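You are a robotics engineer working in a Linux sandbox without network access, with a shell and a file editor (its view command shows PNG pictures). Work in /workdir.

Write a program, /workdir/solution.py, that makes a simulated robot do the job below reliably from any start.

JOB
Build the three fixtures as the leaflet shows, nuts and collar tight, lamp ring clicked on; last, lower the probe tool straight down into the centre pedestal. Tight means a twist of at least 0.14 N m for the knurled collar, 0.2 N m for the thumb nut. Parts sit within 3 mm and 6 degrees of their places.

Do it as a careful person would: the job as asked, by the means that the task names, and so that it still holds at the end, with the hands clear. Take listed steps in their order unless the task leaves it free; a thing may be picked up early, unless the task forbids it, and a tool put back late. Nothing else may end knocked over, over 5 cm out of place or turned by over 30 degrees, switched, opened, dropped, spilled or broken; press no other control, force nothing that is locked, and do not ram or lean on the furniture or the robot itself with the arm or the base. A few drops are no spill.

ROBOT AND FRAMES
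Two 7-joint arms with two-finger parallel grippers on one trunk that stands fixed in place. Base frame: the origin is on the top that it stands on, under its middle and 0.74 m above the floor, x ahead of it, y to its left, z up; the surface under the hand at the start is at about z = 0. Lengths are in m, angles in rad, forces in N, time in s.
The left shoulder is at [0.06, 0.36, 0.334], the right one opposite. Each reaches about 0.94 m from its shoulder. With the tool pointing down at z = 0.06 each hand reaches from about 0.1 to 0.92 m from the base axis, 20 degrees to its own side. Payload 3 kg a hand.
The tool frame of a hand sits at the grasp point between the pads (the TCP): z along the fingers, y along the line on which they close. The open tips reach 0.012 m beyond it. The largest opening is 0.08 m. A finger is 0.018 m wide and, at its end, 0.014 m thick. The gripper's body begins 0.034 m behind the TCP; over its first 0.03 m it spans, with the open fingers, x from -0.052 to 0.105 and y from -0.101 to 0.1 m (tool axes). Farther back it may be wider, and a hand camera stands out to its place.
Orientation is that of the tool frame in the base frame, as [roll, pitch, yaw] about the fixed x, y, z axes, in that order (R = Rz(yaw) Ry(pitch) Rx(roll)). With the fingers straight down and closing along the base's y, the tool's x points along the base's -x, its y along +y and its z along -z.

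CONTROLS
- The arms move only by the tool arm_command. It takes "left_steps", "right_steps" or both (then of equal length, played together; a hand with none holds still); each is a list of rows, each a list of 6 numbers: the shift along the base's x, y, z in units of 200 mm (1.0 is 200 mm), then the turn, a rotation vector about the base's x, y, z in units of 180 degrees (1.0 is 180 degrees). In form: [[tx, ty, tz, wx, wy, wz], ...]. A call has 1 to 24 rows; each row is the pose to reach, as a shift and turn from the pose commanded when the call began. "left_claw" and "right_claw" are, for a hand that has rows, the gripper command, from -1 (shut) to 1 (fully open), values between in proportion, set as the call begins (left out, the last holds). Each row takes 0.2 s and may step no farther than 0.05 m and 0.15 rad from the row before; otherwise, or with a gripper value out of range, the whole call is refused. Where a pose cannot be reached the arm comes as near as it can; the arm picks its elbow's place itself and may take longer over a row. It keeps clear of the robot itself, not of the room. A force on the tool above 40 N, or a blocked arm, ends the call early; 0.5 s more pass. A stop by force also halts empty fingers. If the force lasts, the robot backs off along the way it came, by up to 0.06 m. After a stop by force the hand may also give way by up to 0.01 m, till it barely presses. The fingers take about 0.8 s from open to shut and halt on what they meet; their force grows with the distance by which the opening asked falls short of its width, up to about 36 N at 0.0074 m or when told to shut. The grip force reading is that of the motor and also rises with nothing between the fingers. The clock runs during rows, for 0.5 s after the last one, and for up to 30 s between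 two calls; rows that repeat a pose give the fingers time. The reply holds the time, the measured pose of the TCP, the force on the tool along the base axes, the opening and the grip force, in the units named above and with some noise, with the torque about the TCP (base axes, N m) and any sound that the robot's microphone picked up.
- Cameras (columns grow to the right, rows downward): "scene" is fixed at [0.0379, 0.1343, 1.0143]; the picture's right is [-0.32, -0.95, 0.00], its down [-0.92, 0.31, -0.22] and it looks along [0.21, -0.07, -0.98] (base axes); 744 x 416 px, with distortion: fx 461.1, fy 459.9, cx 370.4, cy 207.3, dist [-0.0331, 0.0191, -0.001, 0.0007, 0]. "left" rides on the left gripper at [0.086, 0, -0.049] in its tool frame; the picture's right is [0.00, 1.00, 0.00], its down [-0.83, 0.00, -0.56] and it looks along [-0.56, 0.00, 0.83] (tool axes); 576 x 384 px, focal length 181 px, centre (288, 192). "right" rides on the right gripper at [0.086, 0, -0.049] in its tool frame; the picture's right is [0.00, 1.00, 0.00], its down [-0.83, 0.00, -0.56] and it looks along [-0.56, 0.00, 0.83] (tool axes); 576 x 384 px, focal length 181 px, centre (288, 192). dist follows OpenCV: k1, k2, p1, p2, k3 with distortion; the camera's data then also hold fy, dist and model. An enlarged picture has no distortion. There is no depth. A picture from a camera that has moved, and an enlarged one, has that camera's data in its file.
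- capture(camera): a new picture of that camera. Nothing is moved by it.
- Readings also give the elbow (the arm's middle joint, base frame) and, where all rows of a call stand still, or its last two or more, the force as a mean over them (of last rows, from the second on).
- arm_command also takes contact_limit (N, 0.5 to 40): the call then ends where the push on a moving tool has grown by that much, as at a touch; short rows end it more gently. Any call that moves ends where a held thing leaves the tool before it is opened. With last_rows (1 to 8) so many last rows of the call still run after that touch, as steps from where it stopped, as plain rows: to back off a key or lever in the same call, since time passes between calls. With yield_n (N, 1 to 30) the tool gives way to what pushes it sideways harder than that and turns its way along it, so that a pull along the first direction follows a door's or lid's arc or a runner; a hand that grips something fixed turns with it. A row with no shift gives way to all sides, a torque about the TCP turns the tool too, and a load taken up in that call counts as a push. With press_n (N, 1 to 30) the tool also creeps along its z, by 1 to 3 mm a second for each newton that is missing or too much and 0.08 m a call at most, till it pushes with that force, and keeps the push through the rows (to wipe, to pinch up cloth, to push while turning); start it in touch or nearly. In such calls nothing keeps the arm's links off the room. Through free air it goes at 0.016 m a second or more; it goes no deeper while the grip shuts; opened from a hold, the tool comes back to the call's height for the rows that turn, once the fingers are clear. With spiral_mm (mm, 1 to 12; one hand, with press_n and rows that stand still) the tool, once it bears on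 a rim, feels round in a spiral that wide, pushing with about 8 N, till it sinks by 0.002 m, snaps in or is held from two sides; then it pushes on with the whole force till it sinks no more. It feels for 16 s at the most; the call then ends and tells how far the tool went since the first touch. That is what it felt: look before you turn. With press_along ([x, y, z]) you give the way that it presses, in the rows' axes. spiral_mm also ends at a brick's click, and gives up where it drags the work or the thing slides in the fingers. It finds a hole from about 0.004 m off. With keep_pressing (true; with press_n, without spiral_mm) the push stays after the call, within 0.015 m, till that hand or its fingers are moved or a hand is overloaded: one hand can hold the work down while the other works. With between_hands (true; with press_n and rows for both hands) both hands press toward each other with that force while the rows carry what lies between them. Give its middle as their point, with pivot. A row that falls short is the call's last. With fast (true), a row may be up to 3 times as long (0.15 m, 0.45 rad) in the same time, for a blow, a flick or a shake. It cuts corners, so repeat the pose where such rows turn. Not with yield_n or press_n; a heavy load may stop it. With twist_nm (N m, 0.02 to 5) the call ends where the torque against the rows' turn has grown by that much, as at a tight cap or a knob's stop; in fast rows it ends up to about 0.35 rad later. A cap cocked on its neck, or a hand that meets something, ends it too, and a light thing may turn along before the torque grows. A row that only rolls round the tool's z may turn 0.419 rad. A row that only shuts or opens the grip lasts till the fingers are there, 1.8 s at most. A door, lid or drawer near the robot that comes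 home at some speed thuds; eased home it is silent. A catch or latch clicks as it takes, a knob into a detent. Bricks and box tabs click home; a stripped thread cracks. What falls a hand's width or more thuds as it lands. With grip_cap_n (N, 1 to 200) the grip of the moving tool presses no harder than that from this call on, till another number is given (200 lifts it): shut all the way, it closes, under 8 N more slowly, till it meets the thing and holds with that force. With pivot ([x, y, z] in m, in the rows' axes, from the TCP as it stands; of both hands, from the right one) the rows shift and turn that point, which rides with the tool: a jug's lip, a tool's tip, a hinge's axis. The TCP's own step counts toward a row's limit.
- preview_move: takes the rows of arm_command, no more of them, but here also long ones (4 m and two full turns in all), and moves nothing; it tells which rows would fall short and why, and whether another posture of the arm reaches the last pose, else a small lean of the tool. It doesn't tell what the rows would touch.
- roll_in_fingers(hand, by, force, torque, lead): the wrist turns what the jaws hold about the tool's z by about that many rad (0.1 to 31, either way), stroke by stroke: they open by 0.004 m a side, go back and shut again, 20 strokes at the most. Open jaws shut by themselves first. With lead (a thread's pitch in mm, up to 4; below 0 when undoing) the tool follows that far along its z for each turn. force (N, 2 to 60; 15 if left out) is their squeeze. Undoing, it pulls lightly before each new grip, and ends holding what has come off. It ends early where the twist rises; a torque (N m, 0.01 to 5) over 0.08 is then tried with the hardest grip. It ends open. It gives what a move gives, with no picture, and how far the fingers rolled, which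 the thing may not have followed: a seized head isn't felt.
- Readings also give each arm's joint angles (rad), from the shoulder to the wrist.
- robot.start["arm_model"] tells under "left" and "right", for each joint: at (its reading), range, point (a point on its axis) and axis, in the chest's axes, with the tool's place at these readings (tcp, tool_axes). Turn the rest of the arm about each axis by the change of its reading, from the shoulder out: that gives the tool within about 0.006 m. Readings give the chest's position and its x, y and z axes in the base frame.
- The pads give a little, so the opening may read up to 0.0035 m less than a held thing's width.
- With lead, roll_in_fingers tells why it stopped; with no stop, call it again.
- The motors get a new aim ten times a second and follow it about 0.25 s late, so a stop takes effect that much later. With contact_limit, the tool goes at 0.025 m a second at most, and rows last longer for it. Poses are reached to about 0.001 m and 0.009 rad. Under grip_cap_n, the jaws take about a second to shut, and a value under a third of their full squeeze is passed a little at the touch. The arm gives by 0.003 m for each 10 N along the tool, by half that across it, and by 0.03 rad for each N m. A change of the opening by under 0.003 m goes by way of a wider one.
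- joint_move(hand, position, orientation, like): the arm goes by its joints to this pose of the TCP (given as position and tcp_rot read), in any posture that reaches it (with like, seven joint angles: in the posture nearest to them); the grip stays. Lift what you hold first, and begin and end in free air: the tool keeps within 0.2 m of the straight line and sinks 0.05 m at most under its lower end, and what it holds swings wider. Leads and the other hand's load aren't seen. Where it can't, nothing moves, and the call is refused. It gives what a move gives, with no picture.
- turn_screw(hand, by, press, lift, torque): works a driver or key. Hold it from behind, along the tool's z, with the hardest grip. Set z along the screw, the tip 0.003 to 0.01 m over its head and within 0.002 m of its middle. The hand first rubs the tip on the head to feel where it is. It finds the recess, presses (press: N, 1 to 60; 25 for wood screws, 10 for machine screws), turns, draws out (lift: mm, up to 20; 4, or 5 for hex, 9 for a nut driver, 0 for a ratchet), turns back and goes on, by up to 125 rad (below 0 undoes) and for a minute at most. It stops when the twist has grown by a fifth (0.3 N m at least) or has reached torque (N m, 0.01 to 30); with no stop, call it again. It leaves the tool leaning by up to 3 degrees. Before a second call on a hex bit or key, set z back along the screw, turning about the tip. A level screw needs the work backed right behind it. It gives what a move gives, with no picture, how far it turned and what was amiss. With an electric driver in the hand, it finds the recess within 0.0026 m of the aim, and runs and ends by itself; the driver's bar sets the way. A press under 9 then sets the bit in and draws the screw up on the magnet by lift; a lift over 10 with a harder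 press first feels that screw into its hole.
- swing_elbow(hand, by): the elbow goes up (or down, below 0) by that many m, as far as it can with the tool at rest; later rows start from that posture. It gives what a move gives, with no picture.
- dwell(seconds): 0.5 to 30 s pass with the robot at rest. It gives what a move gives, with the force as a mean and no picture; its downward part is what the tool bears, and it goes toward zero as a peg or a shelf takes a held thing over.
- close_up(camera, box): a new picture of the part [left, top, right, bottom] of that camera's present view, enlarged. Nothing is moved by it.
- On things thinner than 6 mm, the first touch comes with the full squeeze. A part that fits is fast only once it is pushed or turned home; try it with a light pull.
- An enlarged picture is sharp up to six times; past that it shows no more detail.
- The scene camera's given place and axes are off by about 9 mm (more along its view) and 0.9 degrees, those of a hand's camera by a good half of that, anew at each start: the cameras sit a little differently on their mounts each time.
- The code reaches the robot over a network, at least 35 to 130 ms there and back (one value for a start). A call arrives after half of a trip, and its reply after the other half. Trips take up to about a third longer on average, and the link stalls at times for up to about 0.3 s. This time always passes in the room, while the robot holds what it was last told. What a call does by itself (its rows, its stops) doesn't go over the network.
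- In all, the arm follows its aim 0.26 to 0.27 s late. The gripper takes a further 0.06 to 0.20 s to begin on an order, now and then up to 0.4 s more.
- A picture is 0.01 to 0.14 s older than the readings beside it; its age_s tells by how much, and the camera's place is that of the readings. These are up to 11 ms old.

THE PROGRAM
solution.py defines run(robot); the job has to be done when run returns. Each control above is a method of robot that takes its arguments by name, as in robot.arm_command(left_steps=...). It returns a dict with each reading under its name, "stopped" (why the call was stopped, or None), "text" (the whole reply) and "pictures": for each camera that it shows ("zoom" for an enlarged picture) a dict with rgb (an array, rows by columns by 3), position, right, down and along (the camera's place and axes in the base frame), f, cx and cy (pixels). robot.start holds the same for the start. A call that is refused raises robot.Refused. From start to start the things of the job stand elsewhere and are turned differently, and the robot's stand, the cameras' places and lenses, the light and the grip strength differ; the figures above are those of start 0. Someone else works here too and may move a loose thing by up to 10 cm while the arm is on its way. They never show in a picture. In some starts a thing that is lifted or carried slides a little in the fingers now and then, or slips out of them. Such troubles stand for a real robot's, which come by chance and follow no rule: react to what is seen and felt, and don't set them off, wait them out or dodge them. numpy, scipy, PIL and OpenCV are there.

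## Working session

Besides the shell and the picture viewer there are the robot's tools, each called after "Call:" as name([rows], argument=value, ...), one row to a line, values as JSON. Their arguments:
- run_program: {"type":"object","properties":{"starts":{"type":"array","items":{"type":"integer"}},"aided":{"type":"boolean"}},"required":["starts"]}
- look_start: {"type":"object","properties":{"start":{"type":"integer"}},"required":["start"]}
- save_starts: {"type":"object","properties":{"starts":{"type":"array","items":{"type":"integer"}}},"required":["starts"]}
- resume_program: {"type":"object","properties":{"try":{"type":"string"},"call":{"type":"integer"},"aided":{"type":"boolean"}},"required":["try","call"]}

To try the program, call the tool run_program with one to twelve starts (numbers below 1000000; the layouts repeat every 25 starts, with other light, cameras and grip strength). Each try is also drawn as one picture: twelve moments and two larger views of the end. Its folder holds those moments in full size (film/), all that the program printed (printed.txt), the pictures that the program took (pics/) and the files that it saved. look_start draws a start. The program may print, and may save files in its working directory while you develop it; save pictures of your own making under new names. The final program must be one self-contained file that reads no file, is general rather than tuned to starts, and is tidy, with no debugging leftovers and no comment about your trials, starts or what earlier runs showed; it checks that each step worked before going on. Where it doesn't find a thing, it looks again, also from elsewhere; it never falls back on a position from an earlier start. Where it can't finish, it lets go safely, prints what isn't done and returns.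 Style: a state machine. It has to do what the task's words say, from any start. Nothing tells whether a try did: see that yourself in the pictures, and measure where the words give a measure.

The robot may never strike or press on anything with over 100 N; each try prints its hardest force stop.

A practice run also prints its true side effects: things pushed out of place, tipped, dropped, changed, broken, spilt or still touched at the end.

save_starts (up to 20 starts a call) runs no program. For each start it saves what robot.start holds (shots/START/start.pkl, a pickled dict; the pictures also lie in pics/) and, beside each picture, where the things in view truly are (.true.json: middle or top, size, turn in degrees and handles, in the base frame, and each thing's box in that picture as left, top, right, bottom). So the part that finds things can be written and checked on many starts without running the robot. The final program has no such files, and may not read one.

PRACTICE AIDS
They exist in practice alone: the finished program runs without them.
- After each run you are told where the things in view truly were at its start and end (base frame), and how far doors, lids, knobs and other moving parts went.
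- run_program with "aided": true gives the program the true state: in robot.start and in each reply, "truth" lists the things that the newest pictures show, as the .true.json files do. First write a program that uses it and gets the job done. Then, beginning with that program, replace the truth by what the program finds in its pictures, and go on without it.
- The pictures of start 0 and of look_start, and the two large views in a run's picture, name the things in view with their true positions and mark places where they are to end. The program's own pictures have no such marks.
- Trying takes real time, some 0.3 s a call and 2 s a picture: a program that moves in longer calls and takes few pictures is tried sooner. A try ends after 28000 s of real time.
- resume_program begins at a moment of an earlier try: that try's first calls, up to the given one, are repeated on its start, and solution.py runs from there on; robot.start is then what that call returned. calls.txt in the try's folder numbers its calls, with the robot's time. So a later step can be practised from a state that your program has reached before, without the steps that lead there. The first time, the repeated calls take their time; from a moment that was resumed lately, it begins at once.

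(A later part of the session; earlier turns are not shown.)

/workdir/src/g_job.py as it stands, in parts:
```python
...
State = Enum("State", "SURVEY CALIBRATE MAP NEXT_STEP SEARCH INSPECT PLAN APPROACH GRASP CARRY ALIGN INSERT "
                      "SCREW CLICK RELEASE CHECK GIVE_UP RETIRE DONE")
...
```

```bash
cd /workdir && cat src/g_job.py hooks.py x.py build.sh lg t4.py dev.py
```

```text
# ---------------------------------------------------------------- the job

State = Enum("State", "SURVEY CALIBRATE MAP NEXT_STEP SEARCH INSPECT PLAN APPROACH GRASP CARRY ALIGN INSERT "
                      "SCREW CLICK RELEASE CHECK GIVE_UP RETIRE DONE")

# Camera places (x, y to the arm's own side, z) and leans from which an arm overlooks its half of the table.
LOOKOUTS = (((0.31, 0.27, 0.36), 20 * DEG), ((0.42, 0.37, 0.38), 30 * DEG), ((0.33, 0.12, 0.36), 20 * DEG))
TILES = [(left, top, left + 192, top + 128) for left in (96, 288) for top in (0, 128)]
# The order in which things are looked for, and the side of the table that is tried first.
INVENTORY = ((PARTS_RACK, 0), (TOOL_RACK, 1), (NUTS[0], 0), (NUTS[1], 1), (BLUE_RING, 0), (LAMP_RING, 0), (HOUSING, 1),
             (PEDESTAL, 1), (NEST, 1), (ROTARY, 0), (STEEL, 0), (STAND, 0), (CELL, 0), (COLLAR, 0))
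ATTEMPTS = 6


class Job:
    """The state machine. Each state is the method of its name and returns the next state."""

    def __init__(self, robot):
        self.link = Link(robot)
        self.arms = [Arm(self.link, hand) for hand in HANDS]
        self.scene = Scene(self.arms)
        self.tiles, self.overviews = {}, {}
        self.done, self.failures, self.problem = 0, 0, ""
        self.chosen, self.held = None, None

    def run(self, state=State.SURVEY):
        while state is not State.DONE:
            state = self.enter(state)

    def enter(self, state):
        return getattr(self, state.name.lower())()

    @property
    def step(self):
        return STEPS[self.done]

    @property
    def part(self):
        return self.step.part

    @property
    def arm(self):
        return self.chosen.arm

    def retry(self, problem, state):
        """Notes a setback and goes on in that state, unless there have been too many."""
        print(f"{self.part.name}: {problem}")
        self.failures, self.problem = self.failures + 1, problem
        return state if self.failures < ATTEMPTS else State.GIVE_UP

    # ------------------------------------------------------------ moving and looking

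    def travel(self, arm, goal, opening=None, rest=2):
        """Goes up, across and down to the goal. Returns why it was stopped, or None."""
        load = (self.part, self.held) if self.held else None
        up, over, goal = self.scene.route(arm, arm.aim, goal, max(arm.opening, opening or 0), load)
        legs = [(up, {"speed": 0.12})] if np.linalg.norm(up.p - arm.aim.p) > 2 * MM else []
        if np.linalg.norm(over.p - goal.p) > 2 * MM:
            legs.append((over, {"opening": opening}))
        for pose, options in legs + [(goal, {"opening": opening, "rest": rest})]:
            stopped = arm.move(pose, **options)
            if stopped:
                return stopped
        return None

    def park(self, arm):
        rest = hand_pose((0.36, 0.64 * arm.side, 0.28), 20 * DEG * arm.side)
        if np.linalg.norm(arm.pose.p - rest.p) > 0.01:
            self.travel(arm, rest, rest=0)

    def make_way(self, arm):
        self.park(self.arms[arm is self.arms[0]])

    def overlook(self, arm, number):
        """Pictures of the arm's half of the table from one of the lookouts."""
        place, lean = LOOKOUTS[number]
        arm.move(arm.pose.shifted(UP * max(0.33 - arm.pose.p[2], 0)), arm.eye_at(np.multiply(place, (1, arm.side, 1)), 0, lean), rest=3)
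        self.tiles[arm] = [arm.shoot(window) for window in TILES]

    def spot(self, kind, arm, zone=None):
        """Looks for a thing in the arm's newest overview and enters it in the scene."""
        zone = np.array([(0.08, 0), (0.53, 0.52 * arm.side)]) if zone is None else zone
        finder = find_rack if kind in (PARTS_RACK, TOOL_RACK, STAND) else find_loose
        others = self.scene.others(kind, *{STAND: [STEEL], STEEL: [STAND]}.get(kind, ()))
        fit = finder(kind, [arm.view(shot) for shot in self.tiles[arm]], zone, others)
        if fit:
            self.scene[kind] = fit.pose
            for part, u, z in SLOTS.get(kind, ()):
                self.scene[part] = fit.pose * Pose((u * MM, 0, z * MM))
        return bool(fit)

    def sight(self, arm, *things, margin=6 * MM):
        """A close view of these things (kind, pose)."""
        points = np.vstack([pose.to_world(kind.skin[::5]) for kind, pose in things])
        return arm.view(arm.look(np.vstack([points + offset for offset in step_grid((margin, margin), (margin, margin), 0)])))

    def refine(self, kind, guess, views, shift, also=()):
        """The pose of a resting thing that may be so far from the guess."""
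        views = [view.behind(self.scene.blockers(kind, guess.p) + list(also)) for view in views]
        swing = min(shift / kind.size, 6 * DEG) if kind.period else 0
        steps = step_grid((shift, 0.75 * MM), (shift, 0.75 * MM), 0, 0, 0, swing and (swing, 1.5 * DEG))
        spread = [shift, shift, 0.15 * MM, 0.003, 0.003, swing]
        return search_shape(kind.shape, guess, views, steps, spread, keep=2)

    def slanted(self, kind, guess, views):
        """The pose of a thing that may lie on or against another."""
        level = Pose.level(np.r_[guess.p[:2], 6 * MM], guess.yaw)
        steps = step_grid((7.5 * MM, 1.5 * MM), (7.5 * MM, 1.5 * MM), (6 * MM, 1.5 * MM), (24 * DEG, 8 * DEG), (24 * DEG, 8 * DEG), 0)
        return search_shape(kind.shape, level, views, steps, [3 * MM] * 3 + [0.15] * 3, level.R, keep=6)

    def in_hand(self, view):
        """The held part's fit."""
        guess = view.hand * self.held
        spread = [0.5 * MM, 0.25 * MM, 0.3 * MM, 0.004, 0.01, 0.004 * bool(self.part.period)]
        return fit_shape(self.part.shape, guess, [view], spread, 1.2 * MM, view.hand.R, view.hand.p)

    def holding(self):
        return -4.5 * MM < self.arm.opening - self.chosen.grip.width < 1.5 * MM

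    # ------------------------------------------------------------ getting to know the table

    def survey(self):
        for number in range(len(LOOKOUTS)):
            for arm in self.arms:
                self.overlook(arm, number)
                self.overviews[arm] = arm.shoot()
                arm.shots.append(self.overviews[arm])
            for arm in self.arms:
                views = [arm.view(self.overviews[arm])]
                fits = [fit_shape(BASE_PLATE.shape, pose, views, [0.01, 0.01, 0, 0, 0, 0.05], 6 * MM)
                        for pose in islice(candidates(BASE_PLATE, views, np.array([(0.15, -0.3), (0.5, 0.3)])), 3)]
                best = max(fits, key=lambda fit: fit.support, default=None)
                if best and best.support > 0.35:
                    self.scene[BASE_PLATE] = Pose.level(best.pose.p * [1, 1, 0], best.pose.yaw)
                    return State.CALIBRATE
        self.problem = "the base plate was not found"
        return State.GIVE_UP

    def calibrate(self):
        plates = []
        for arm in self.arms:
            self.make_way(arm)
            plate, shots = self.scene[BASE_PLATE], []
            row = plate.R[:, 0] * np.sign(plate.R[1, 0]) * arm.side
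            for along, roll in ((0.12, 50), (0, 50), (0, -50), (0, -150), (-0.12, -60)):
                point = plate.p + along * row + UP * 0.115
                pose = hand_pose(point, arm.bearing(point) + roll * DEG * arm.side)
                arm.move(*([] if shots else [pose.shifted(UP * 0.06)]), pose, rest=3)
                shots.append(arm.shoot((156, 62, 420, 238)))
            arm.shots += shots
            arm.match_readings()
            views = [arm.view(shot) for shot in shots]
            result = calibrate(views, plate) or calibrate(views, half_turns(BASE_PLATE, plate)[1])
            if result is None:
                self.problem = "the hand cameras could not be calibrated on the base plate"
                return State.GIVE_UP
            arm.mount, self.scene[BASE_PLATE] = result
            plates.append(result[1])
            arm.move(arm.pose.shifted(UP * 0.08))
        self.scene[BASE_PLATE] = Pose.level((plates[0].p + plates[1].p) / 2, plates[0].yaw + wrap(plates[1].yaw - plates[0].yaw) / 2)
        return State.MAP

    def map(self):
        leaflet = find_leaflet([arm.view(shot) for arm, shot in self.overviews.items()], self.scene[BASE_PLATE])
        if leaflet:
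            self.scene[LEAFLET] = leaflet.pose
        for kind, side in INVENTORY:
            if not self.spot(kind, self.arms[side]) and kind is not STAND:
                self.spot(kind, self.arms[1 - side])
        return State.NEXT_STEP

    # ------------------------------------------------------------ fetching a part

    def next_step(self):
        if self.done == len(STEPS):
            return State.RETIRE
        self.failures = 0
        if self.part not in self.scene.things:
            return State.SEARCH
        return State.INSPECT if self.part is STEEL else State.PLAN

    def inspect(self):
        """Measures the part from two sides, since it may lie at a slant."""
        guess, views = self.scene[self.part], []
        for arm, pose in self.scene.viewpoints(self.part):
            if views and (len(views) == 2 or abs(wrap(pose.yaw - views[0].hand.yaw)) < 55 * DEG):
                continue
            self.make_way(arm)
            if arm.can_follow(self.scene.route(arm, arm.aim, pose, arm.opening)) and not self.travel(arm, pose):
                views.append(self.sight(arm, (self.part, guess), margin=15 * MM))
        fit = self.slanted(self.part, guess, views)
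        if fit.support < 0.45:
            return self.retry("it is not where it was", State.SEARCH)
        self.scene[self.part] = fit.pose
        return State.PLAN

    def search(self):
        self.problem = "not found"
        return State.GIVE_UP

    def plan(self):
        step, scene = self.step, self.scene
        places = scene.places(step)
        for plans in (lambda: scene.assembly_plans(step, scene[self.part], places), lambda: scene.fetch_plans(step, places)):
            for plan in islice(plans(), 12):
                self.make_way(plan.arm)
                pick, place = scene[self.part] * plan.grip.pose, plan.goal * plan.grip.pose
                opening, load = plan.grip.width + CLEARANCE, (self.part, plan.grip.pose.inv())
                if plan.arm.can_follow(scene.route(plan.arm, plan.arm.pose, pick * HOVER, opening) + [pick]
                                       + scene.route(plan.arm, pick, place, opening, load)):
                    self.chosen = plan
                    return State.APPROACH
        self.problem = "no way to grip it"
        return State.GIVE_UP

    def approach(self):
        guess, grip = self.scene[self.part], self.chosen.grip
        if self.travel(self.arm, guess * grip.pose * HOVER, grip.width + CLEARANCE):
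            return self.retry("the arm was stopped on its way", State.SEARCH)
        view = self.sight(self.arm, (self.part, guess))
        fits = [self.refine(self.part, pose, [view], 6 * MM) for pose in half_turns(self.part, guess)]
        fit = max(fits, key=lambda fit: fit.support)
        if fit.support < 0.45:
            return self.retry("it is not where it was", State.SEARCH)
        self.scene[self.part] = fit.pose
        points = self.scene.obstacles(self.part, near=fit.pose.p)
        if fit is not fits[0] or self.scene.effort(self.arm, fit.pose, grip, points) == np.inf:
            return self.retry("it needs another grip", State.PLAN)
        return State.GRASP

    def grasp(self):
        arm, grip = self.arm, self.chosen.grip
        hand = self.scene[self.part] * grip.pose
        above = hand * Pose(UP * (self.part.height + TIP + 3 * MM - grip.pose.p[2]) / grip.pose.R[2, 2])
        arm.settle(above)
        if arm.move(hand, contact_limit=6):
            arm.move(hand * HOVER, speed=0.1)
            return self.retry("the fingers met something on their way down", State.APPROACH)
        arm.set_opening(0)
        if not self.holding():
            arm.set_opening(grip.width + CLEARANCE)
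            arm.move(hand * HOVER, speed=0.1)
            return self.retry("the fingers did not close on it", State.APPROACH)
        self.held = grip.pose.inv().shifted(arm.pose.to_local(hand.p) * [1, 0, 1])
        return State.CARRY

    def carry(self):
        lift = self.step.depth + 16 * MM if self.chosen.final else 8 * MM
        stopped = self.travel(self.arm, self.chosen.goal.shifted(UP * lift) * self.held.inv())
        if stopped or not self.holding():
            self.problem = f"lost: {stopped}"
            return State.GIVE_UP
        if self.chosen.final:
            return State.ALIGN
        self.arm.move(self.chosen.goal.shifted(-UP * 2 * MM) * self.held.inv(), contact_limit=3)
        return State.RELEASE

    # ------------------------------------------------------------ putting it in

    def align(self):
        step, arm, goal = self.step, self.arm, self.chosen.goal
        host = self.scene[step.host]
        local = BASE_PLATE if step.host is BASE_PLATE else None
        view = self.sight(arm, (self.part, arm.pose * self.held), (self.part, goal) if local else (step.host, host), margin=3 * MM)
        held = self.in_hand(view)
        self.held = view.hand.inv() * held.pose
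        self.scene.things.pop(self.part, None)
        if not local:
            self.scene[step.host] = self.refine(step.host, host, [view], MM, [(held.pose, self.part.shape)]).pose
        self.chosen = self.chosen._replace(goal=Pose(self.scene.seat(step).p, goal.R))
        return State.INSERT

    def height(self):
        """How far the held part is above its goal."""
        return (self.arm.pose * self.held).p[2] - self.chosen.goal.p[2]

    def insert(self):
        step, arm = self.step, self.arm
        seated = self.chosen.goal * self.held.inv()
        entry = seated.shifted(UP * (step.depth + 1.5 * MM))
        arm.settle(entry)
        arm.move(seated.shifted(-UP * 6 * MM), contact_limit=7)
        for _ in range(2):
            if self.height() > step.thread + 1.5 * MM:
                arm.move(arm.aim, rest=2, press_n=10, spiral_mm=2)
        return State.SCREW if step.twist else State.CLICK if step.click else State.RELEASE

    def screw(self):
        for _ in range(4):
            reply = self.link.call("roll_in_fingers", hand=self.arm.hand, by=31, force=20, torque=self.step.twist * 1.5, lead=1.0)
            self.arm.aim = self.arm.pose
            if reply["stopped"]:
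                break
        return State.RELEASE

    def click(self):
        self.arm.move(self.arm.aim, rest=10, press_n=self.step.click)
        return State.RELEASE

    def release(self):
        arm = self.arm
        self.scene[self.part] = Pose((arm.pose * self.held).p, self.chosen.goal.R)
        self.held = None
        arm.set_opening(self.chosen.grip.width + CLEARANCE)
        arm.move(arm.pose * HOVER, speed=0.08, rest=2)
        return State.CHECK

    def check(self):
        guess = self.scene[self.part]
        fit = self.refine(self.part, guess, [self.sight(self.arm, (self.part, guess))], 3 * MM)
        self.scene[self.part] = fit.pose
        if not self.chosen.final:
            return State.PLAN
        self.done += 1
        return State.NEXT_STEP

    # ------------------------------------------------------------ ending

    def give_up(self):
        print("Stopped:", self.problem)
        print("Not done:", ", ".join(step.part.name for step in STEPS[self.done:]))
        return State.DONE

    def retire(self):
        for arm in self.arms:
            self.park(arm)
        return State.DONE


def run(robot):
    Job(robot).run()


# ======================= development hooks
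import pickle, time, io, re, traceback
from PIL import Image
np.set_printoptions(precision=2, suppress=True, linewidth=200)
_LOG = open('log.txt', 'w')
_N = {'calls': 0, 'state': 0, 'pic': 0}
def log(*a):
    _print(*a, file=_LOG, flush=True)
_print = print
def show(P): return '(%.1f %.1f %.1f y%.1f t%.1f)' % (*(P.p * 1000), P.yaw / DEG, P.tilt / DEG)
def overlay(view, items, gamma=0.7):
    im = (255 * (view.smooth / 255) ** gamma).astype(np.uint8)
    for shape, pose in items:
        e = Edges(shape, pose, view, 0.6 * MM, np.clip(shape_size(shape) / 25, 0.6 * MM, 3 * MM))
        if not len(e.points): continue
        e.match(0.4 * MM); ok = (np.abs(e.errors(pose)) < np.maximum(0.45 * MM, 1.1 * e.scale)) & (e.weight > 0.25)
        for p, o in zip(e.pixels, ok):
            cv2.circle(im, tuple(int(round(x * 16)) for x in p), 12, (0, 255, 0) if o else (255, 0, 255), -1, cv2.LINE_AA, 4)
    return Image.fromarray(im).rotate(180)
_KINDS = {k.name: k for k in [BASE_PLATE, LEAFLET, PARTS_RACK, TOOL_RACK, STAND] + [s.part for s in STEPS]}
class _P(pickle.Pickler):
    def persistent_id(s, o):
        if isinstance(o, Kind): return ('kind', o.name)
        if isinstance(o, Link): return ('link', '')
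        if isinstance(o, State): return ('state', o.name)
        if isinstance(o, type) and o.__name__ in globals() and globals()[o.__name__] is o and o.__module__ == Pose.__module__: return ('class', o.__name__)
class _U(pickle.Unpickler):
    def persistent_load(s, i):
        return _KINDS[i[1]] if i[0] == 'kind' else s.link if i[0] == 'link' else State[i[1]] if i[0] == 'state' else globals()[i[1]]
def dump(o, f): 
    with open(f, 'wb') as h: _P(h).dump(o)
_call = Link.call
def _logged(self, control, **k):
    t = time.time()
    r = _call(self, control, **k); _N['calls'] += 1
    if control in ('capture', 'close_up'): return r
    if control == 'preview_move':
        log('   #%d preview %s' % (_N['calls'], 'ok' if 'every row is in reach' in r['text'] else r['text'][:150])); return r
    h = k.get('hand') or ('left' if 'left_steps' in k else 'right')
    opts = {a: (round(b, 3) if isinstance(b, float) else b) for a, b in k.items() if 'steps' not in a and a != 'hand'}
    R = Rotation.from_euler('xyz', r[h + '_tcp_rot']).as_matrix() @ FLIP
    said = ' | '.join(l for l in r['text'].split('\n') if not re.match(r'(clock|left_|right_|chest|left joints|right joints|stops so far)', l) and l.strip())
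    said = re.sub('the force on the tool changed by as much as was asked[^|]*', 'TOUCH', said).replace('; the commanded pose is now the measured one', '').replace(' tool went since the first touch', '').replace('it sank and bears again, or is held from two sides', 'SANK').replace('stopped in row', 'stop row').replace(' (right hand)', '').replace(' (left hand)', '')
    log(('  *' if said or 'press_n' in k or 'contact_limit' in k or control != 'arm_command' else '   ') + '#%d t%.0f %s%s %s %s -> %s o%.1f F%s T%s %s' % (_N['calls'], r['clock'], h[0], len(k.get(h + '_steps', '')), '' if control == 'arm_command' else control, opts or '',
        show(Pose(r[h + '_position'], R)), r[h + '_opening'] * 1000, r[h + '_wrist_force'], r[h + '_ft_torque'], said[:420]))
    return r
Link.call = _logged
def _watch(name, get):
    f = getattr(Job, name)
    def g(self, *a, **k):
        r = f(self, *a, **k)
        kind, guess, views = get(self, *a, **k)
        _N['pic'] += 1
        log('  FIT%d %s %s sup %.2f n%d d=%s %s' % (_N['pic'], name, kind.name, r.support, r.count, (r.pose.p - guess.p) * 1000, show(r.pose)))
        overlay(views[0], [(kind.shape, r.pose)]).save('fit%03d.jpg' % _N['pic'], quality=88)
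        dump((kind, guess, r.pose, [(v.__dict__ | {'smooth': v.smooth.round().astype(np.uint8)}) for v in views]), 'fit%03d.pkl' % _N['pic'])
        return r
    setattr(Job, name, g)
_watch('refine', lambda self, kind, guess, views, shift, also=(), **k: (kind, guess, [v.behind(self.scene.blockers(kind, guess.p) + list(also)) for v in views]))
_watch('in_hand', lambda self, view, *a, **k: (self.part, view.hand * self.held, [view]))
_watch('slanted', lambda self, kind, guess, views: (kind, guess, views))
_enter = Job.enter
STOP = lambda job, state: False
def _entered(self, state):
    _N['state'] += 1
    if STOP(self, state): return State.DONE
    keep = {k: v for k, v in self.__dict__.items() if not (k in ('tiles', 'overviews') and state.value > State.MAP.value)}
    if state.value > State.MAP.value:
        for a in self.arms: a.shots = []
    if state.name in ('MAP', 'NEXT_STEP', 'PLAN', 'GRASP', 'ALIGN', 'INSERT', 'SCREW', 'CLICK', 'SEARCH', 'DRAG', 'CARRY', 'RELEASE'):
        dump((state, keep, dict(_N)), 'state%03d.pkl' % _N['state'])
    extra = ''
    if state is State.APPROACH: extra = '%s grip %s w%.0f goal %s %s' % (self.arm.hand, show(self.chosen.grip.pose), self.chosen.grip.width * 1000, show(self.chosen.goal), 'final' if self.chosen.final else 'STAGE')
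    if state is State.RELEASE and self.held: extra = 'height %.2f' % (self.height() * 1000)
    log('S%d #%d %s %s real %.0f %s' % (_N['state'], _N['calls'], state.name, self.part.name if self.done < len(STEPS) else '', time.time() - _T0, extra))
    r = _enter(self, state)
    if state is State.MAP:
        for k, t in self.scene.things.items(): log('    ', k.name, show(t.pose))
    return r
Job.enter = _entered
def print(*a):
    _print(*a); log('PRINT', *a)
_T0 = time.time()
RESUME = None
def run(robot):
    try:
        if RESUME is None:
            return Job(robot).run()
        import base64, zlib
        u = _U(io.BytesIO(zlib.decompress(base64.b64decode(RESUME)))); u.link = Link(robot)
        state, keep, n = u.load(); _N.update(n); _N['state'] -= 1
        job = Job.__new__(Job); job.tiles, job.overviews = {}, {}; job.__dict__.update(keep)
        if 'left_position' not in robot.start: u.link.call('dwell', seconds=0.5)
        resumed(job, state)
    except Exception:
        log(traceback.format_exc()); raise
def resumed(job, state): job.run(state)
del STEPS[3:5]
#!/bin/bash
# build.sh clean | build.sh [-r statefile] [extra.py]
cd /workdir
if [ "$1" = clean ]; then cat src/[a-y]_*.py > solution.py; exit; fi
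cat src/[a-y]_*.py hooks.py > solution.py
if [ "$1" = -r ]; then python3 -c "
import base64,zlib,sys
print('RESUME =',repr(base64.b64encode(zlib.compress(open('$2','rb').read())).decode()))" >> solution.py
n=$(basename $2 .pkl | sed 's/state0*//'); grep "^S$n " $(dirname $2)/log.txt; shift 2; fi
[ -n "$1" ] && cat $1 >> solution.py
python3 -m py_compile solution.py
#!/bin/bash
# compact log of the newest (or given) try
d=${1:-$(ls -d runs/*_start* | tail -1)}; grep -E "^S[0-9]+ #[0-9]+ (APPROACH|RELEASE|SEARCH|GIVE|DRAG|INSPECT)|^  \*|FIT|PRINT|Trace|Error|File|preview [lr]" $d/log.txt | sed -E "s/'//g; s/contact_limit/cl/; s/ T\[[^]]*\]//; s/ real [0-9]+//" | grep -vE "cl: 6. -> [^|]*\] *$" | cut -c1-${W:-260}
from dev import *
import time,sys
class PArm(Arm):
    def __init__(s,h):
        s.hand=h; s.side=1 if h=='left' else -1; s.base=np.array([0.06,0.36*s.side,0]); s.shoulder=s.base+UP*0.334
def scene_of(st):
    f=f'cache/map{st}.pkl'
    sc=Scene([PArm(h) for h in HANDS])
    ks={k.name:k for k in [BASE_PLATE,LEAFLET,PARTS_RACK,TOOL_RACK,STAND]+[s.part for s in STEPS]}
    if not os.path.exists(f):
        A=arms(st); plate=Pose.level((0.31,-0.05,0),-90*DEG); sc[BASE_PLATE]=plate
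        sc[LEAFLET]=find_leaflet(A['left'].views('full')+A['right'].views('full'),plate).pose
        for h,kk in {'left':[PARTS_RACK,NUTS[0],BLUE_RING,LAMP_RING,ROTARY,STEEL,STAND,CELL,COLLAR],'right':[TOOL_RACK,NUTS[1],HOUSING,PEDESTAL,NEST]}.items():
            a=A[h]; V=a.views('tile'); zone=np.array([(0.08,0.0),(0.53,0.52*a.side)])
            for k in kk:
                r=(find_rack if k in(PARTS_RACK,TOOL_RACK,STAND) else find_loose)(k,V,zone,sc.others(*[STEEL]*(k is STAND)))
                if r:
                    sc[k]=r.pose
                    for part,u,z in SLOTS.get(k,()): sc[part]=r.pose*Pose((u*MM,0,z*MM))
        pickle.dump({k.name:(t.pose.p,t.pose.R) for k,t in sc.things.items()},open(f,'wb'))
    for n,(p,R) in pickle.load(open(f,'rb')).items(): sc[ks[n]]=Pose(p,R)
    if STAND not in sc.things: sc[STAND]=Pose.level((0.33,0.213,0),-90*DEG)
    return sc
if __name__=='__main__':
  cv2.setNumThreads(1)
  for st in map(int,sys.argv[1:]):
    sc=scene_of(st); out=[]; t0=time.time()
    for step in STEPS:
        pose=sc[step.part]; pl=sc.places(step); P=sc.assembly_plans(step,pose,pl); s=step.part.name[:6]
        if not P:
            F=next(sc.fetch_plans(step,pl),None)
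            if F is None: s+=' NONE(%.0f,%.0f)'%tuple(pose.p[:2]*1000)
            else:
                s+=' fetch%s%.0f'%(F.arm.hand[0],F.grip.pose.tilt/DEG); pose=F.goal; P=sc.assembly_plans(step,pose,pl)
        if P:
            p=P[0]; g=[room(x*p.grip.pose,p.grip.width+CLEARANCE,sc.obstacles(step.part))*1000 for x in(pose,p.goal)]
            s+=' %s %.0f/%.0f'%(p.arm.hand[0].upper(),(pose*p.grip.pose).yaw/DEG,(p.goal*p.grip.pose).yaw/DEG)+(' gap%.0f/%.0f'%tuple(g) if min(g)<8 else '')
        sc[step.part]=Pose.level((sc[step.host]*step.seat).p,-90*DEG); out.append(s)
    print(st,'; '.join(out),'%.0fs'%(time.time()-t0),flush=True)
"""helpers for offline work"""
import pickle,glob,os
from PIL import Image
from mont import mont
_src=''.join(open(f).read() for f in sorted(glob.glob('/workdir/src/[a-y]_*.py')))
exec(compile(_src,'solution_src','exec'))
np.set_printoptions(precision=2,suppress=True,linewidth=200)
def overlay(view,items,gamma=0.7,crop=None,scale=1,size=None):
    im=(255*(view.smooth/255)**gamma).astype(np.uint8)
    if scale!=1: im=cv2.resize(im,None,fx=scale,fy=scale,interpolation=cv2.INTER_CUBIC)
    allp=[]
    for shape,pose in items:
        e=Edges(shape,pose,view,0.6*MM,np.clip(shape_size(shape)/25,0.6*MM,3*MM))
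        if not len(e.points): continue
        e.match(0.4*MM); ok=(np.abs(e.errors(pose))<np.maximum(0.45*MM,1.1*e.scale))&(e.weight>0.25)
        allp.append(e.pixels)
        for p,o in zip(e.pixels,ok):
            cv2.circle(im,tuple(int(round(x*16)) for x in (p+.5)*scale-.5),12,(0,255,0) if o else (255,0,255),-1,cv2.LINE_AA,4)
    I=Image.fromarray(im)
    if crop and allp:
        a=np.vstack(allp)*scale; lo=a.min(0)-crop; hi=a.max(0)+crop
        I=I.crop((int(max(lo[0],0)),int(max(lo[1],0)),int(min(hi[0],I.width)),int(min(hi[1],I.height))))
    if size:
        k=min(size[0]/I.width,size[1]/I.height); I=I.resize((int(I.width*k),int(I.height*k)),Image.LANCZOS)
    return I.rotate(180)
def show(P): return '(%.1f %.1f %.1f yaw %.1f tilt %.1f)'%(*(P.p*1000),P.yaw/DEG,P.tilt/DEG)
import json
def load(start):
    f=sorted(glob.glob(f'/workdir/runs/01[01]_start{start}/shots.pkl'))[-1]
    return pickle.load(open(f,'rb'))
class FakeArm(Arm):
    def __init__(s,S,h):
        s.hand=h; s.side=1 if h=='left' else -1; s.mount=CAMERA; s.S=[x for x in S if x['hand']==h]
        for x in s.S:
            seen=given_camera(x['pic'])*CAMERA.inv()
            x['shot']=Shot(x['pic'],Pose(x['read'] if 'read' in x else seen.p-x['bias'],seen.R),x['opening'])
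        s.shots=[x['shot'] for x in s.S if x['tag'] in('full','cal')]; s.match_readings()
    def views(s,tag): return [s.view(x['shot']) for x in s.S if x['tag']==tag]
def arms(st):
    S=load(st); A={h:FakeArm(S,h) for h in HANDS}
    f=f'/workdir/cache/mounts{st}.pkl'
    if os.path.exists(f):
        M=pickle.load(open(f,'rb'))
        for h in HANDS: A[h].mount=Pose(*M[h])
    return A
def truth(start):
    T={}
    for f in glob.glob(f'/workdir/shots/{start}/pics/*.true.json'):
        for t in json.load(open(f))['things']: T[t['name']+(('L' if t['centre'][1]>0 else 'R') if 'nut' in t['name'] else '')]=t
    return T
```

View /workdir/start0/pics/000_scene.png

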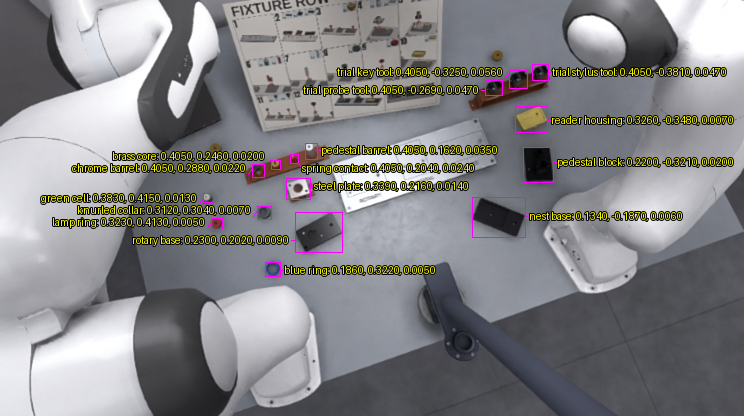

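```bash
cd /workdir && ls v | head -100; ls runs; ls runs/020_start5 | head -50
```

```text
a.png
b.png
c.png
d.png
002_start0
003_start0
004_start0
005_start0
006_start0
007_start0
008_start0
009_start0
010_start0
010_start1
011_start10
011_start11
011_start2
011_start3
011_start4
011_start5
011_start6
011_start7
011_start8
011_start9
012_start7
013_start7
014_start3
015_start3
016_start3
017_start3
018_start3
019_start3
020_start5
calls.txt
film
film.png
fit001.jpg
fit001.pkl
fit002.jpg
fit002.pkl
fit003.jpg
fit003.pkl
fit004.jpg
fit004.pkl
fit005.jpg
fit005.pkl
fit006.jpg
fit006.pkl
fit007.jpg
fit007.pkl
fit008.jpg
fit008.pkl
fit009.jpg
fit009.pkl
log.txt
pics
printed.txt
solution.py
state003.pkl
state004.pkl
state005.pkl
state007.pkl
state008.pkl
state009.pkl
state010.pkl
state011.pkl
state013.pkl
state014.pkl
state016.pkl
state017.pkl
state018.pkl
state020.pkl
state022.pkl
state023.pkl
```

```bash
cd /workdir && for d in runs/00[2-9]*; do echo $d $(ls $d | tr '\n' ' ' | cut -c1-200) $(ls $d/pics | wc -l); done; ls pics | head; cat mont.py
```

```text
runs/002_start0 calls.txt film film.png pics printed.txt solution.py 24
runs/003_start0 calls.txt film film.png pics printed.txt solution.py 12
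runs/004_start0 calls.txt film film.png pics printed.txt solution.py 34
runs/005_start0 calls.txt film film.png pics printed.txt shots.pkl solution.py 186
runs/006_start0 calls.txt film film.png log.txt pics printed.txt solution.py 6
runs/007_start0 calls.txt film film.png log.txt pics printed.txt solution.py 6
runs/008_start0 calls.txt film film.png log.txt pics printed.txt shots.pkl solution.py 14
runs/009_start0 calls.txt film film.png pics printed.txt shots.pkl solution.py 34
import sys
from PIL import Image, ImageDraw
def mont(files,out,cols=2,scale=1.0,labels=True):
    ims=[Image.open(f).convert('RGB') if isinstance(f,str) else f for f in files]
    ims=[i.resize((int(i.width*scale),int(i.height*scale)),Image.LANCZOS) for i in ims]
    w=max(i.width for i in ims);h=max(i.height for i in ims)
    rows=(len(ims)+cols-1)//cols
    M=Image.new('RGB',(w*cols,h*rows))
    for k,i in enumerate(ims):
        M.paste(i,((k%cols)*w,(k//cols)*h))
        if labels and isinstance(files[k],str): ImageDraw.Draw(M).text(((k%cols)*w+3,(k//cols)*h+3),files[k].split('/')[-1] if 'shots' not in files[k] else files[k],fill=(255,255,0))
    M.save(out)
if __name__=='__main__':
    mont(sys.argv[4:],sys.argv[1],int(sys.argv[2]),float(sys.argv[3]))
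```

```bash
cd /workdir && ls runs/002_start0/pics runs/003_start0/pics | grep png; python3 mont.py v/a.png 4 0.55 runs/002_start0/pics/*.png runs/003_start0/pics/*.png
```

```text
000_left.png
000_right.png
000_scene.png
001_zoom.png
002_zoom.png
003_zoom.png
004_zoom.png
005_zoom.png
006_zoom.png
007_zoom.png
008_zoom.png
009_zoom.png
000_left.png
000_right.png
000_scene.png
005_left.png
008_left.png
009_zoom.png
```

View /workdir/v/a.png

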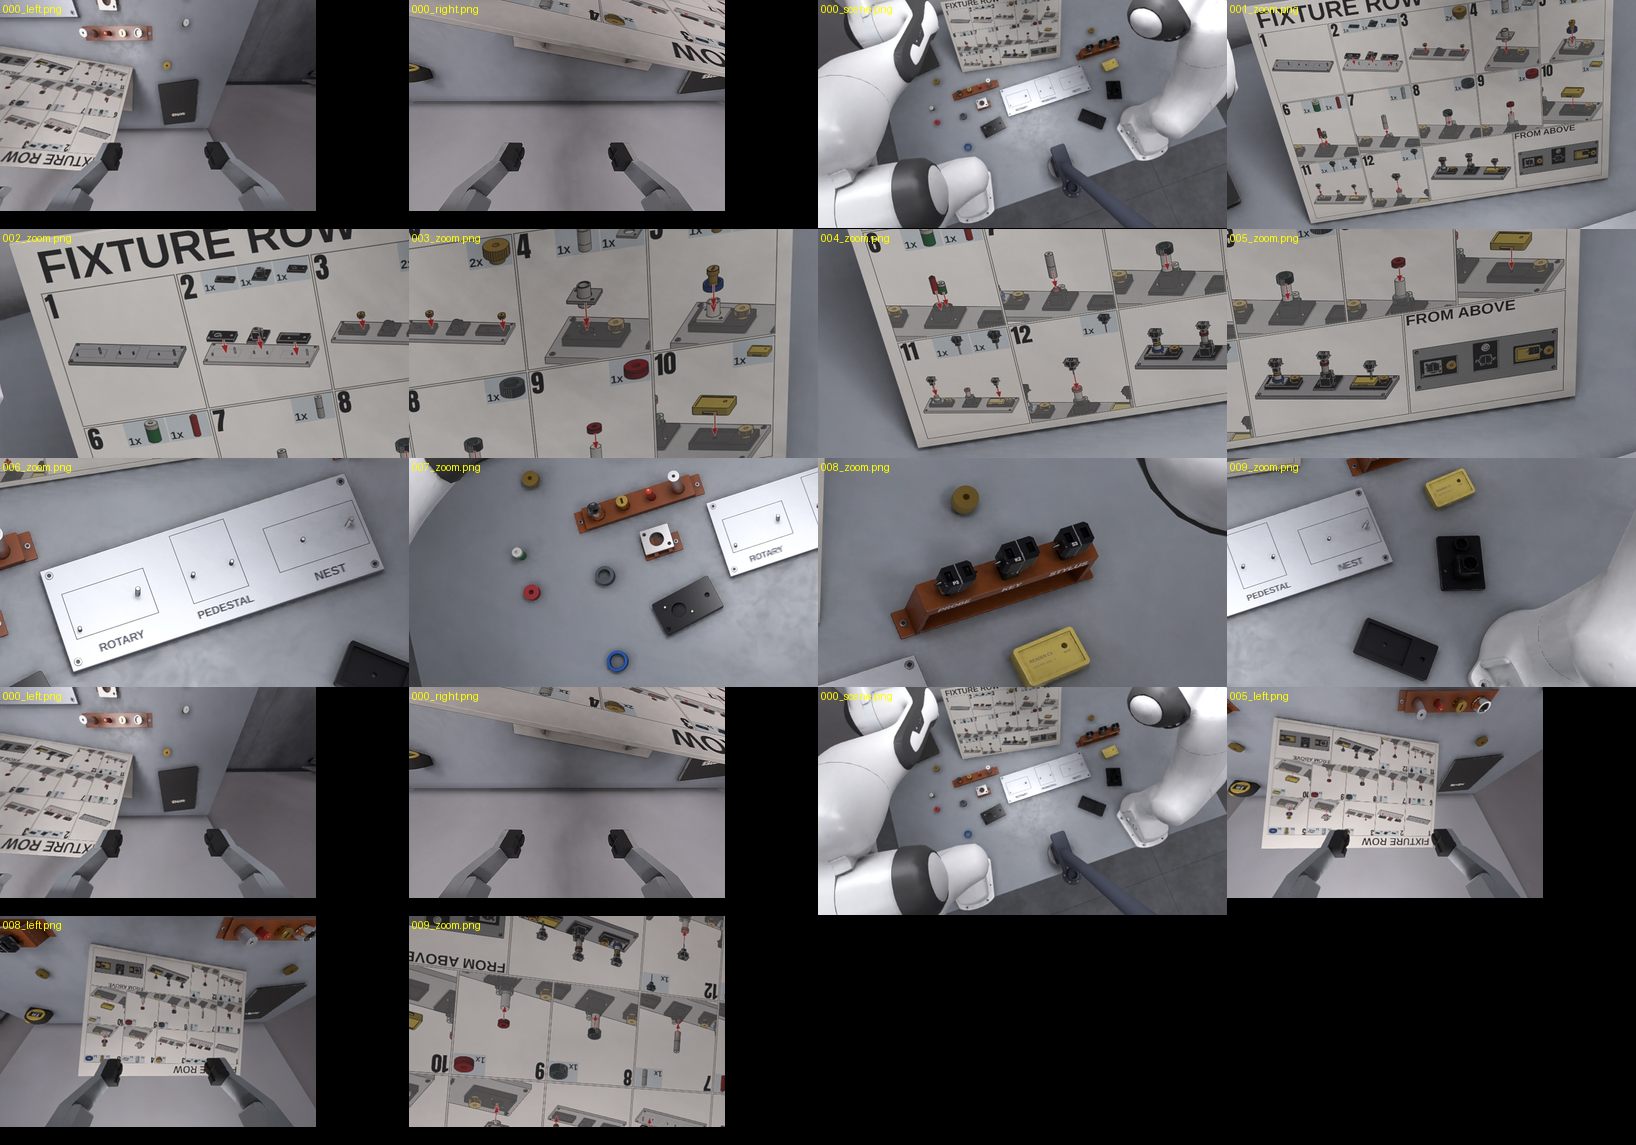

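```bash
cd /workdir && python3 - <<'E'
import re
p='src/g_job.py'; s=open(p).read()
s=s.replace('''            if reply["stopped"]:
                break
        return State.RELEASE''','''            if "stopped:" in reply["text"] or reply["stopped"]:
                break
        return State.RELEASE''')
open(p,'w').write(s)
E
grep -h "roll_in" runs/01[4-9]*/log.txt | cut -c1-600 | head; cat x.py; ./build.sh x.py
```

```text
  *#143 t306 l0 roll_in_fingers {'by': 31, 'force': 20, 'torque': 0.3, 'lead': 1.0} -> (310.2 35.9 45.3 y135.2 t0.8) o38.5 F[0.2, 0.6, -0.4] T[0.01, 0.0, -0.01] fingers rolled: 18.85 | strokes: 7
  *#144 t370 l0 roll_in_fingers {'by': 31, 'force': 20, 'torque': 0.3, 'lead': 1.0} -> (310.0 35.9 42.5 y134.7 t0.7) o38.7 F[-0.2, -0.7, -0.4] T[-0.03, 0.01, 0.0] fingers rolled: 15.708 | strokes: 6
  *#145 t432 l0 roll_in_fingers {'by': 31, 'force': 20, 'torque': 0.3, 'lead': 1.0} -> (310.1 36.1 42.0 y-120.5 t0.4) o38.7 F[-0.1, -0.1, -0.4] T[0.02, 0.0, -0.01] fingers rolled: 10.664 | strokes: 6 | stopped: the twist at the wrist rose to the torque asked for
  *#182 t544 r0 roll_in_fingers {'by': 31, 'force': 20, 'torque': 0.3, 'lead': 1.0} -> (310.2 -208.8 48.1 y-125.0 t0.6) o38.0 F[0.6, -1.0, 0.1] T[0.02, 0.01, -0.01] fingers rolled: 18.151 | strokes: 7
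  *#183 t608 r0 roll_in_fingers {'by': 31, 'force': 20, 'torque': 0.3, 'lead': 1.0} -> (309.9 -209.1 45.5 y-125.2 t0.2) o37.9 F[-0.5, 0.4, 0.0] T[0.0, 0.0, 0.01] fingers rolled: 15.708 | strokes: 6
  *#184 t646 r0 roll_in_fingers {'by': 31, 'force': 20, 'torque': 0.3, 'lead': 1.0} -> (310.0 -209.0 44.7 y-64.5 t0.0) o37.5 F[0.7, -1.0, -0.3] T[0.0, 0.05, 0.0] fingers rolled: 5.201 | strokes: 4 | stopped: the twist at the wrist rose to the torque asked for
  *#387 t959 r0 roll_in_fingers {'by': 31, 'force': 20, 'torque': 0.21, 'lead': 1.0} -> (310.6 -50.2 98.9 y89.9 t0.5) o16.8 F[-0.7, -0.5, 0.6] T[-0.02, -0.03, -0.01] stops so far: 2, the hardest at 40 N | fingers rolled: 2.618 | strokes: 2 | stopped: the grip shut on nothing
del STEPS[3:5]
```

Call:
run_program(starts=[3])

```text
start 3: the program ran to its end; ended at 335 s after 211 calls; force stops 0; side effects: none; picture: runs/021_start3/film.png
truly, at the start (base frame, m): rotary base middle [0.136, 0.098, 0.009], turned -124.0 degrees; steel plate middle [0.323, 0.257, 0.004], turned -94.0 degrees; chrome barrel middle [0.405, 0.288, 0.022], turned -90.0 degrees; blue ring middle [0.234, 0.194, 0.005], turned -59.0 degrees; brass core middle [0.405, 0.246, 0.02], turned -90.0 degrees; trial key tool middle [0.405, -0.325, 0.056], turned -90.0 degrees; pedestal block middle [0.318, -0.467, 0.02], turned -74.0 degrees; green cell middle [0.422, 0.374, 0.013], turned -102.0 degrees; spring contact middle [0.405, 0.204, 0.024], turned -90.0 degrees; pedestal barrel middle [0.405, 0.162, 0.035], turned -90.0 degrees; trial probe tool middle [0.405, -0.269, 0.047], turned -90.0 degrees; nest base middle [0.249, -0.306, 0.006], turned -98.0 degrees; reader housing middle [0.337, -0.328, 0.007], turned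 -101.0 degrees; trial stylus tool middle [0.405, -0.381, 0.047], turned -90.0 degrees; knurled collar middle [0.226, 0.26, 0.007], turned -88.0 degrees; lamp ring middle [0.297, 0.406, 0.005], turned -109.0 degrees
truly, at the end (base frame, m): rotary base middle [0.31, 0.068, 0.021], turned -90.0 degrees; steel plate middle [0.323, 0.257, 0.004], turned -94.0 degrees; chrome barrel middle [0.31, 0.081, 0.034], turned -90.0 degrees; blue ring middle [0.234, 0.194, 0.005], turned -59.0 degrees; brass core middle [0.405, 0.246, 0.02], turned -90.0 degrees; trial key tool middle [0.405, -0.325, 0.056], turned -90.0 degrees; pedestal block middle [0.321, -0.05, 0.032], turned -90.0 degrees; green cell middle [0.422, 0.374, 0.013], turned -102.0 degrees; spring contact middle [0.405, 0.204, 0.024], turned -90.0 degrees; pedestal barrel middle [0.405, 0.162, 0.035], turned -90.0 degrees; trial probe tool middle [0.405, -0.269, 0.047], turned -90.0 degrees; nest base middle [0.31, -0.172, 0.018], turned -89.0 degrees; reader housing middle [0.337, -0.328, 0.007], turned -101.0 degrees; trial stylus tool middle [0.405, -0.381, 0.047], turned -90.0 degrees; knurled collar middle [0.226, 0.26, 0.007], turned -88.0 degrees; lamp ring middle [0.297, 0.406, 0.005], turned -109.0 degrees
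steel plate: the fingers did not close on it
steel plate: the fingers did not close on it
steel plate: the fingers did not close on it
steel plate: the fingers did not close on it
steel plate: the fingers did not close on it
steel plate: the fingers did not close on it
Stopped: the fingers did not close on it
Not done: steel plate, brass core, blue ring, spring contact, green cell, pedestal barrel, knurled collar, lamp ring, reader housing, key tool, stylus tool, probe tool
```

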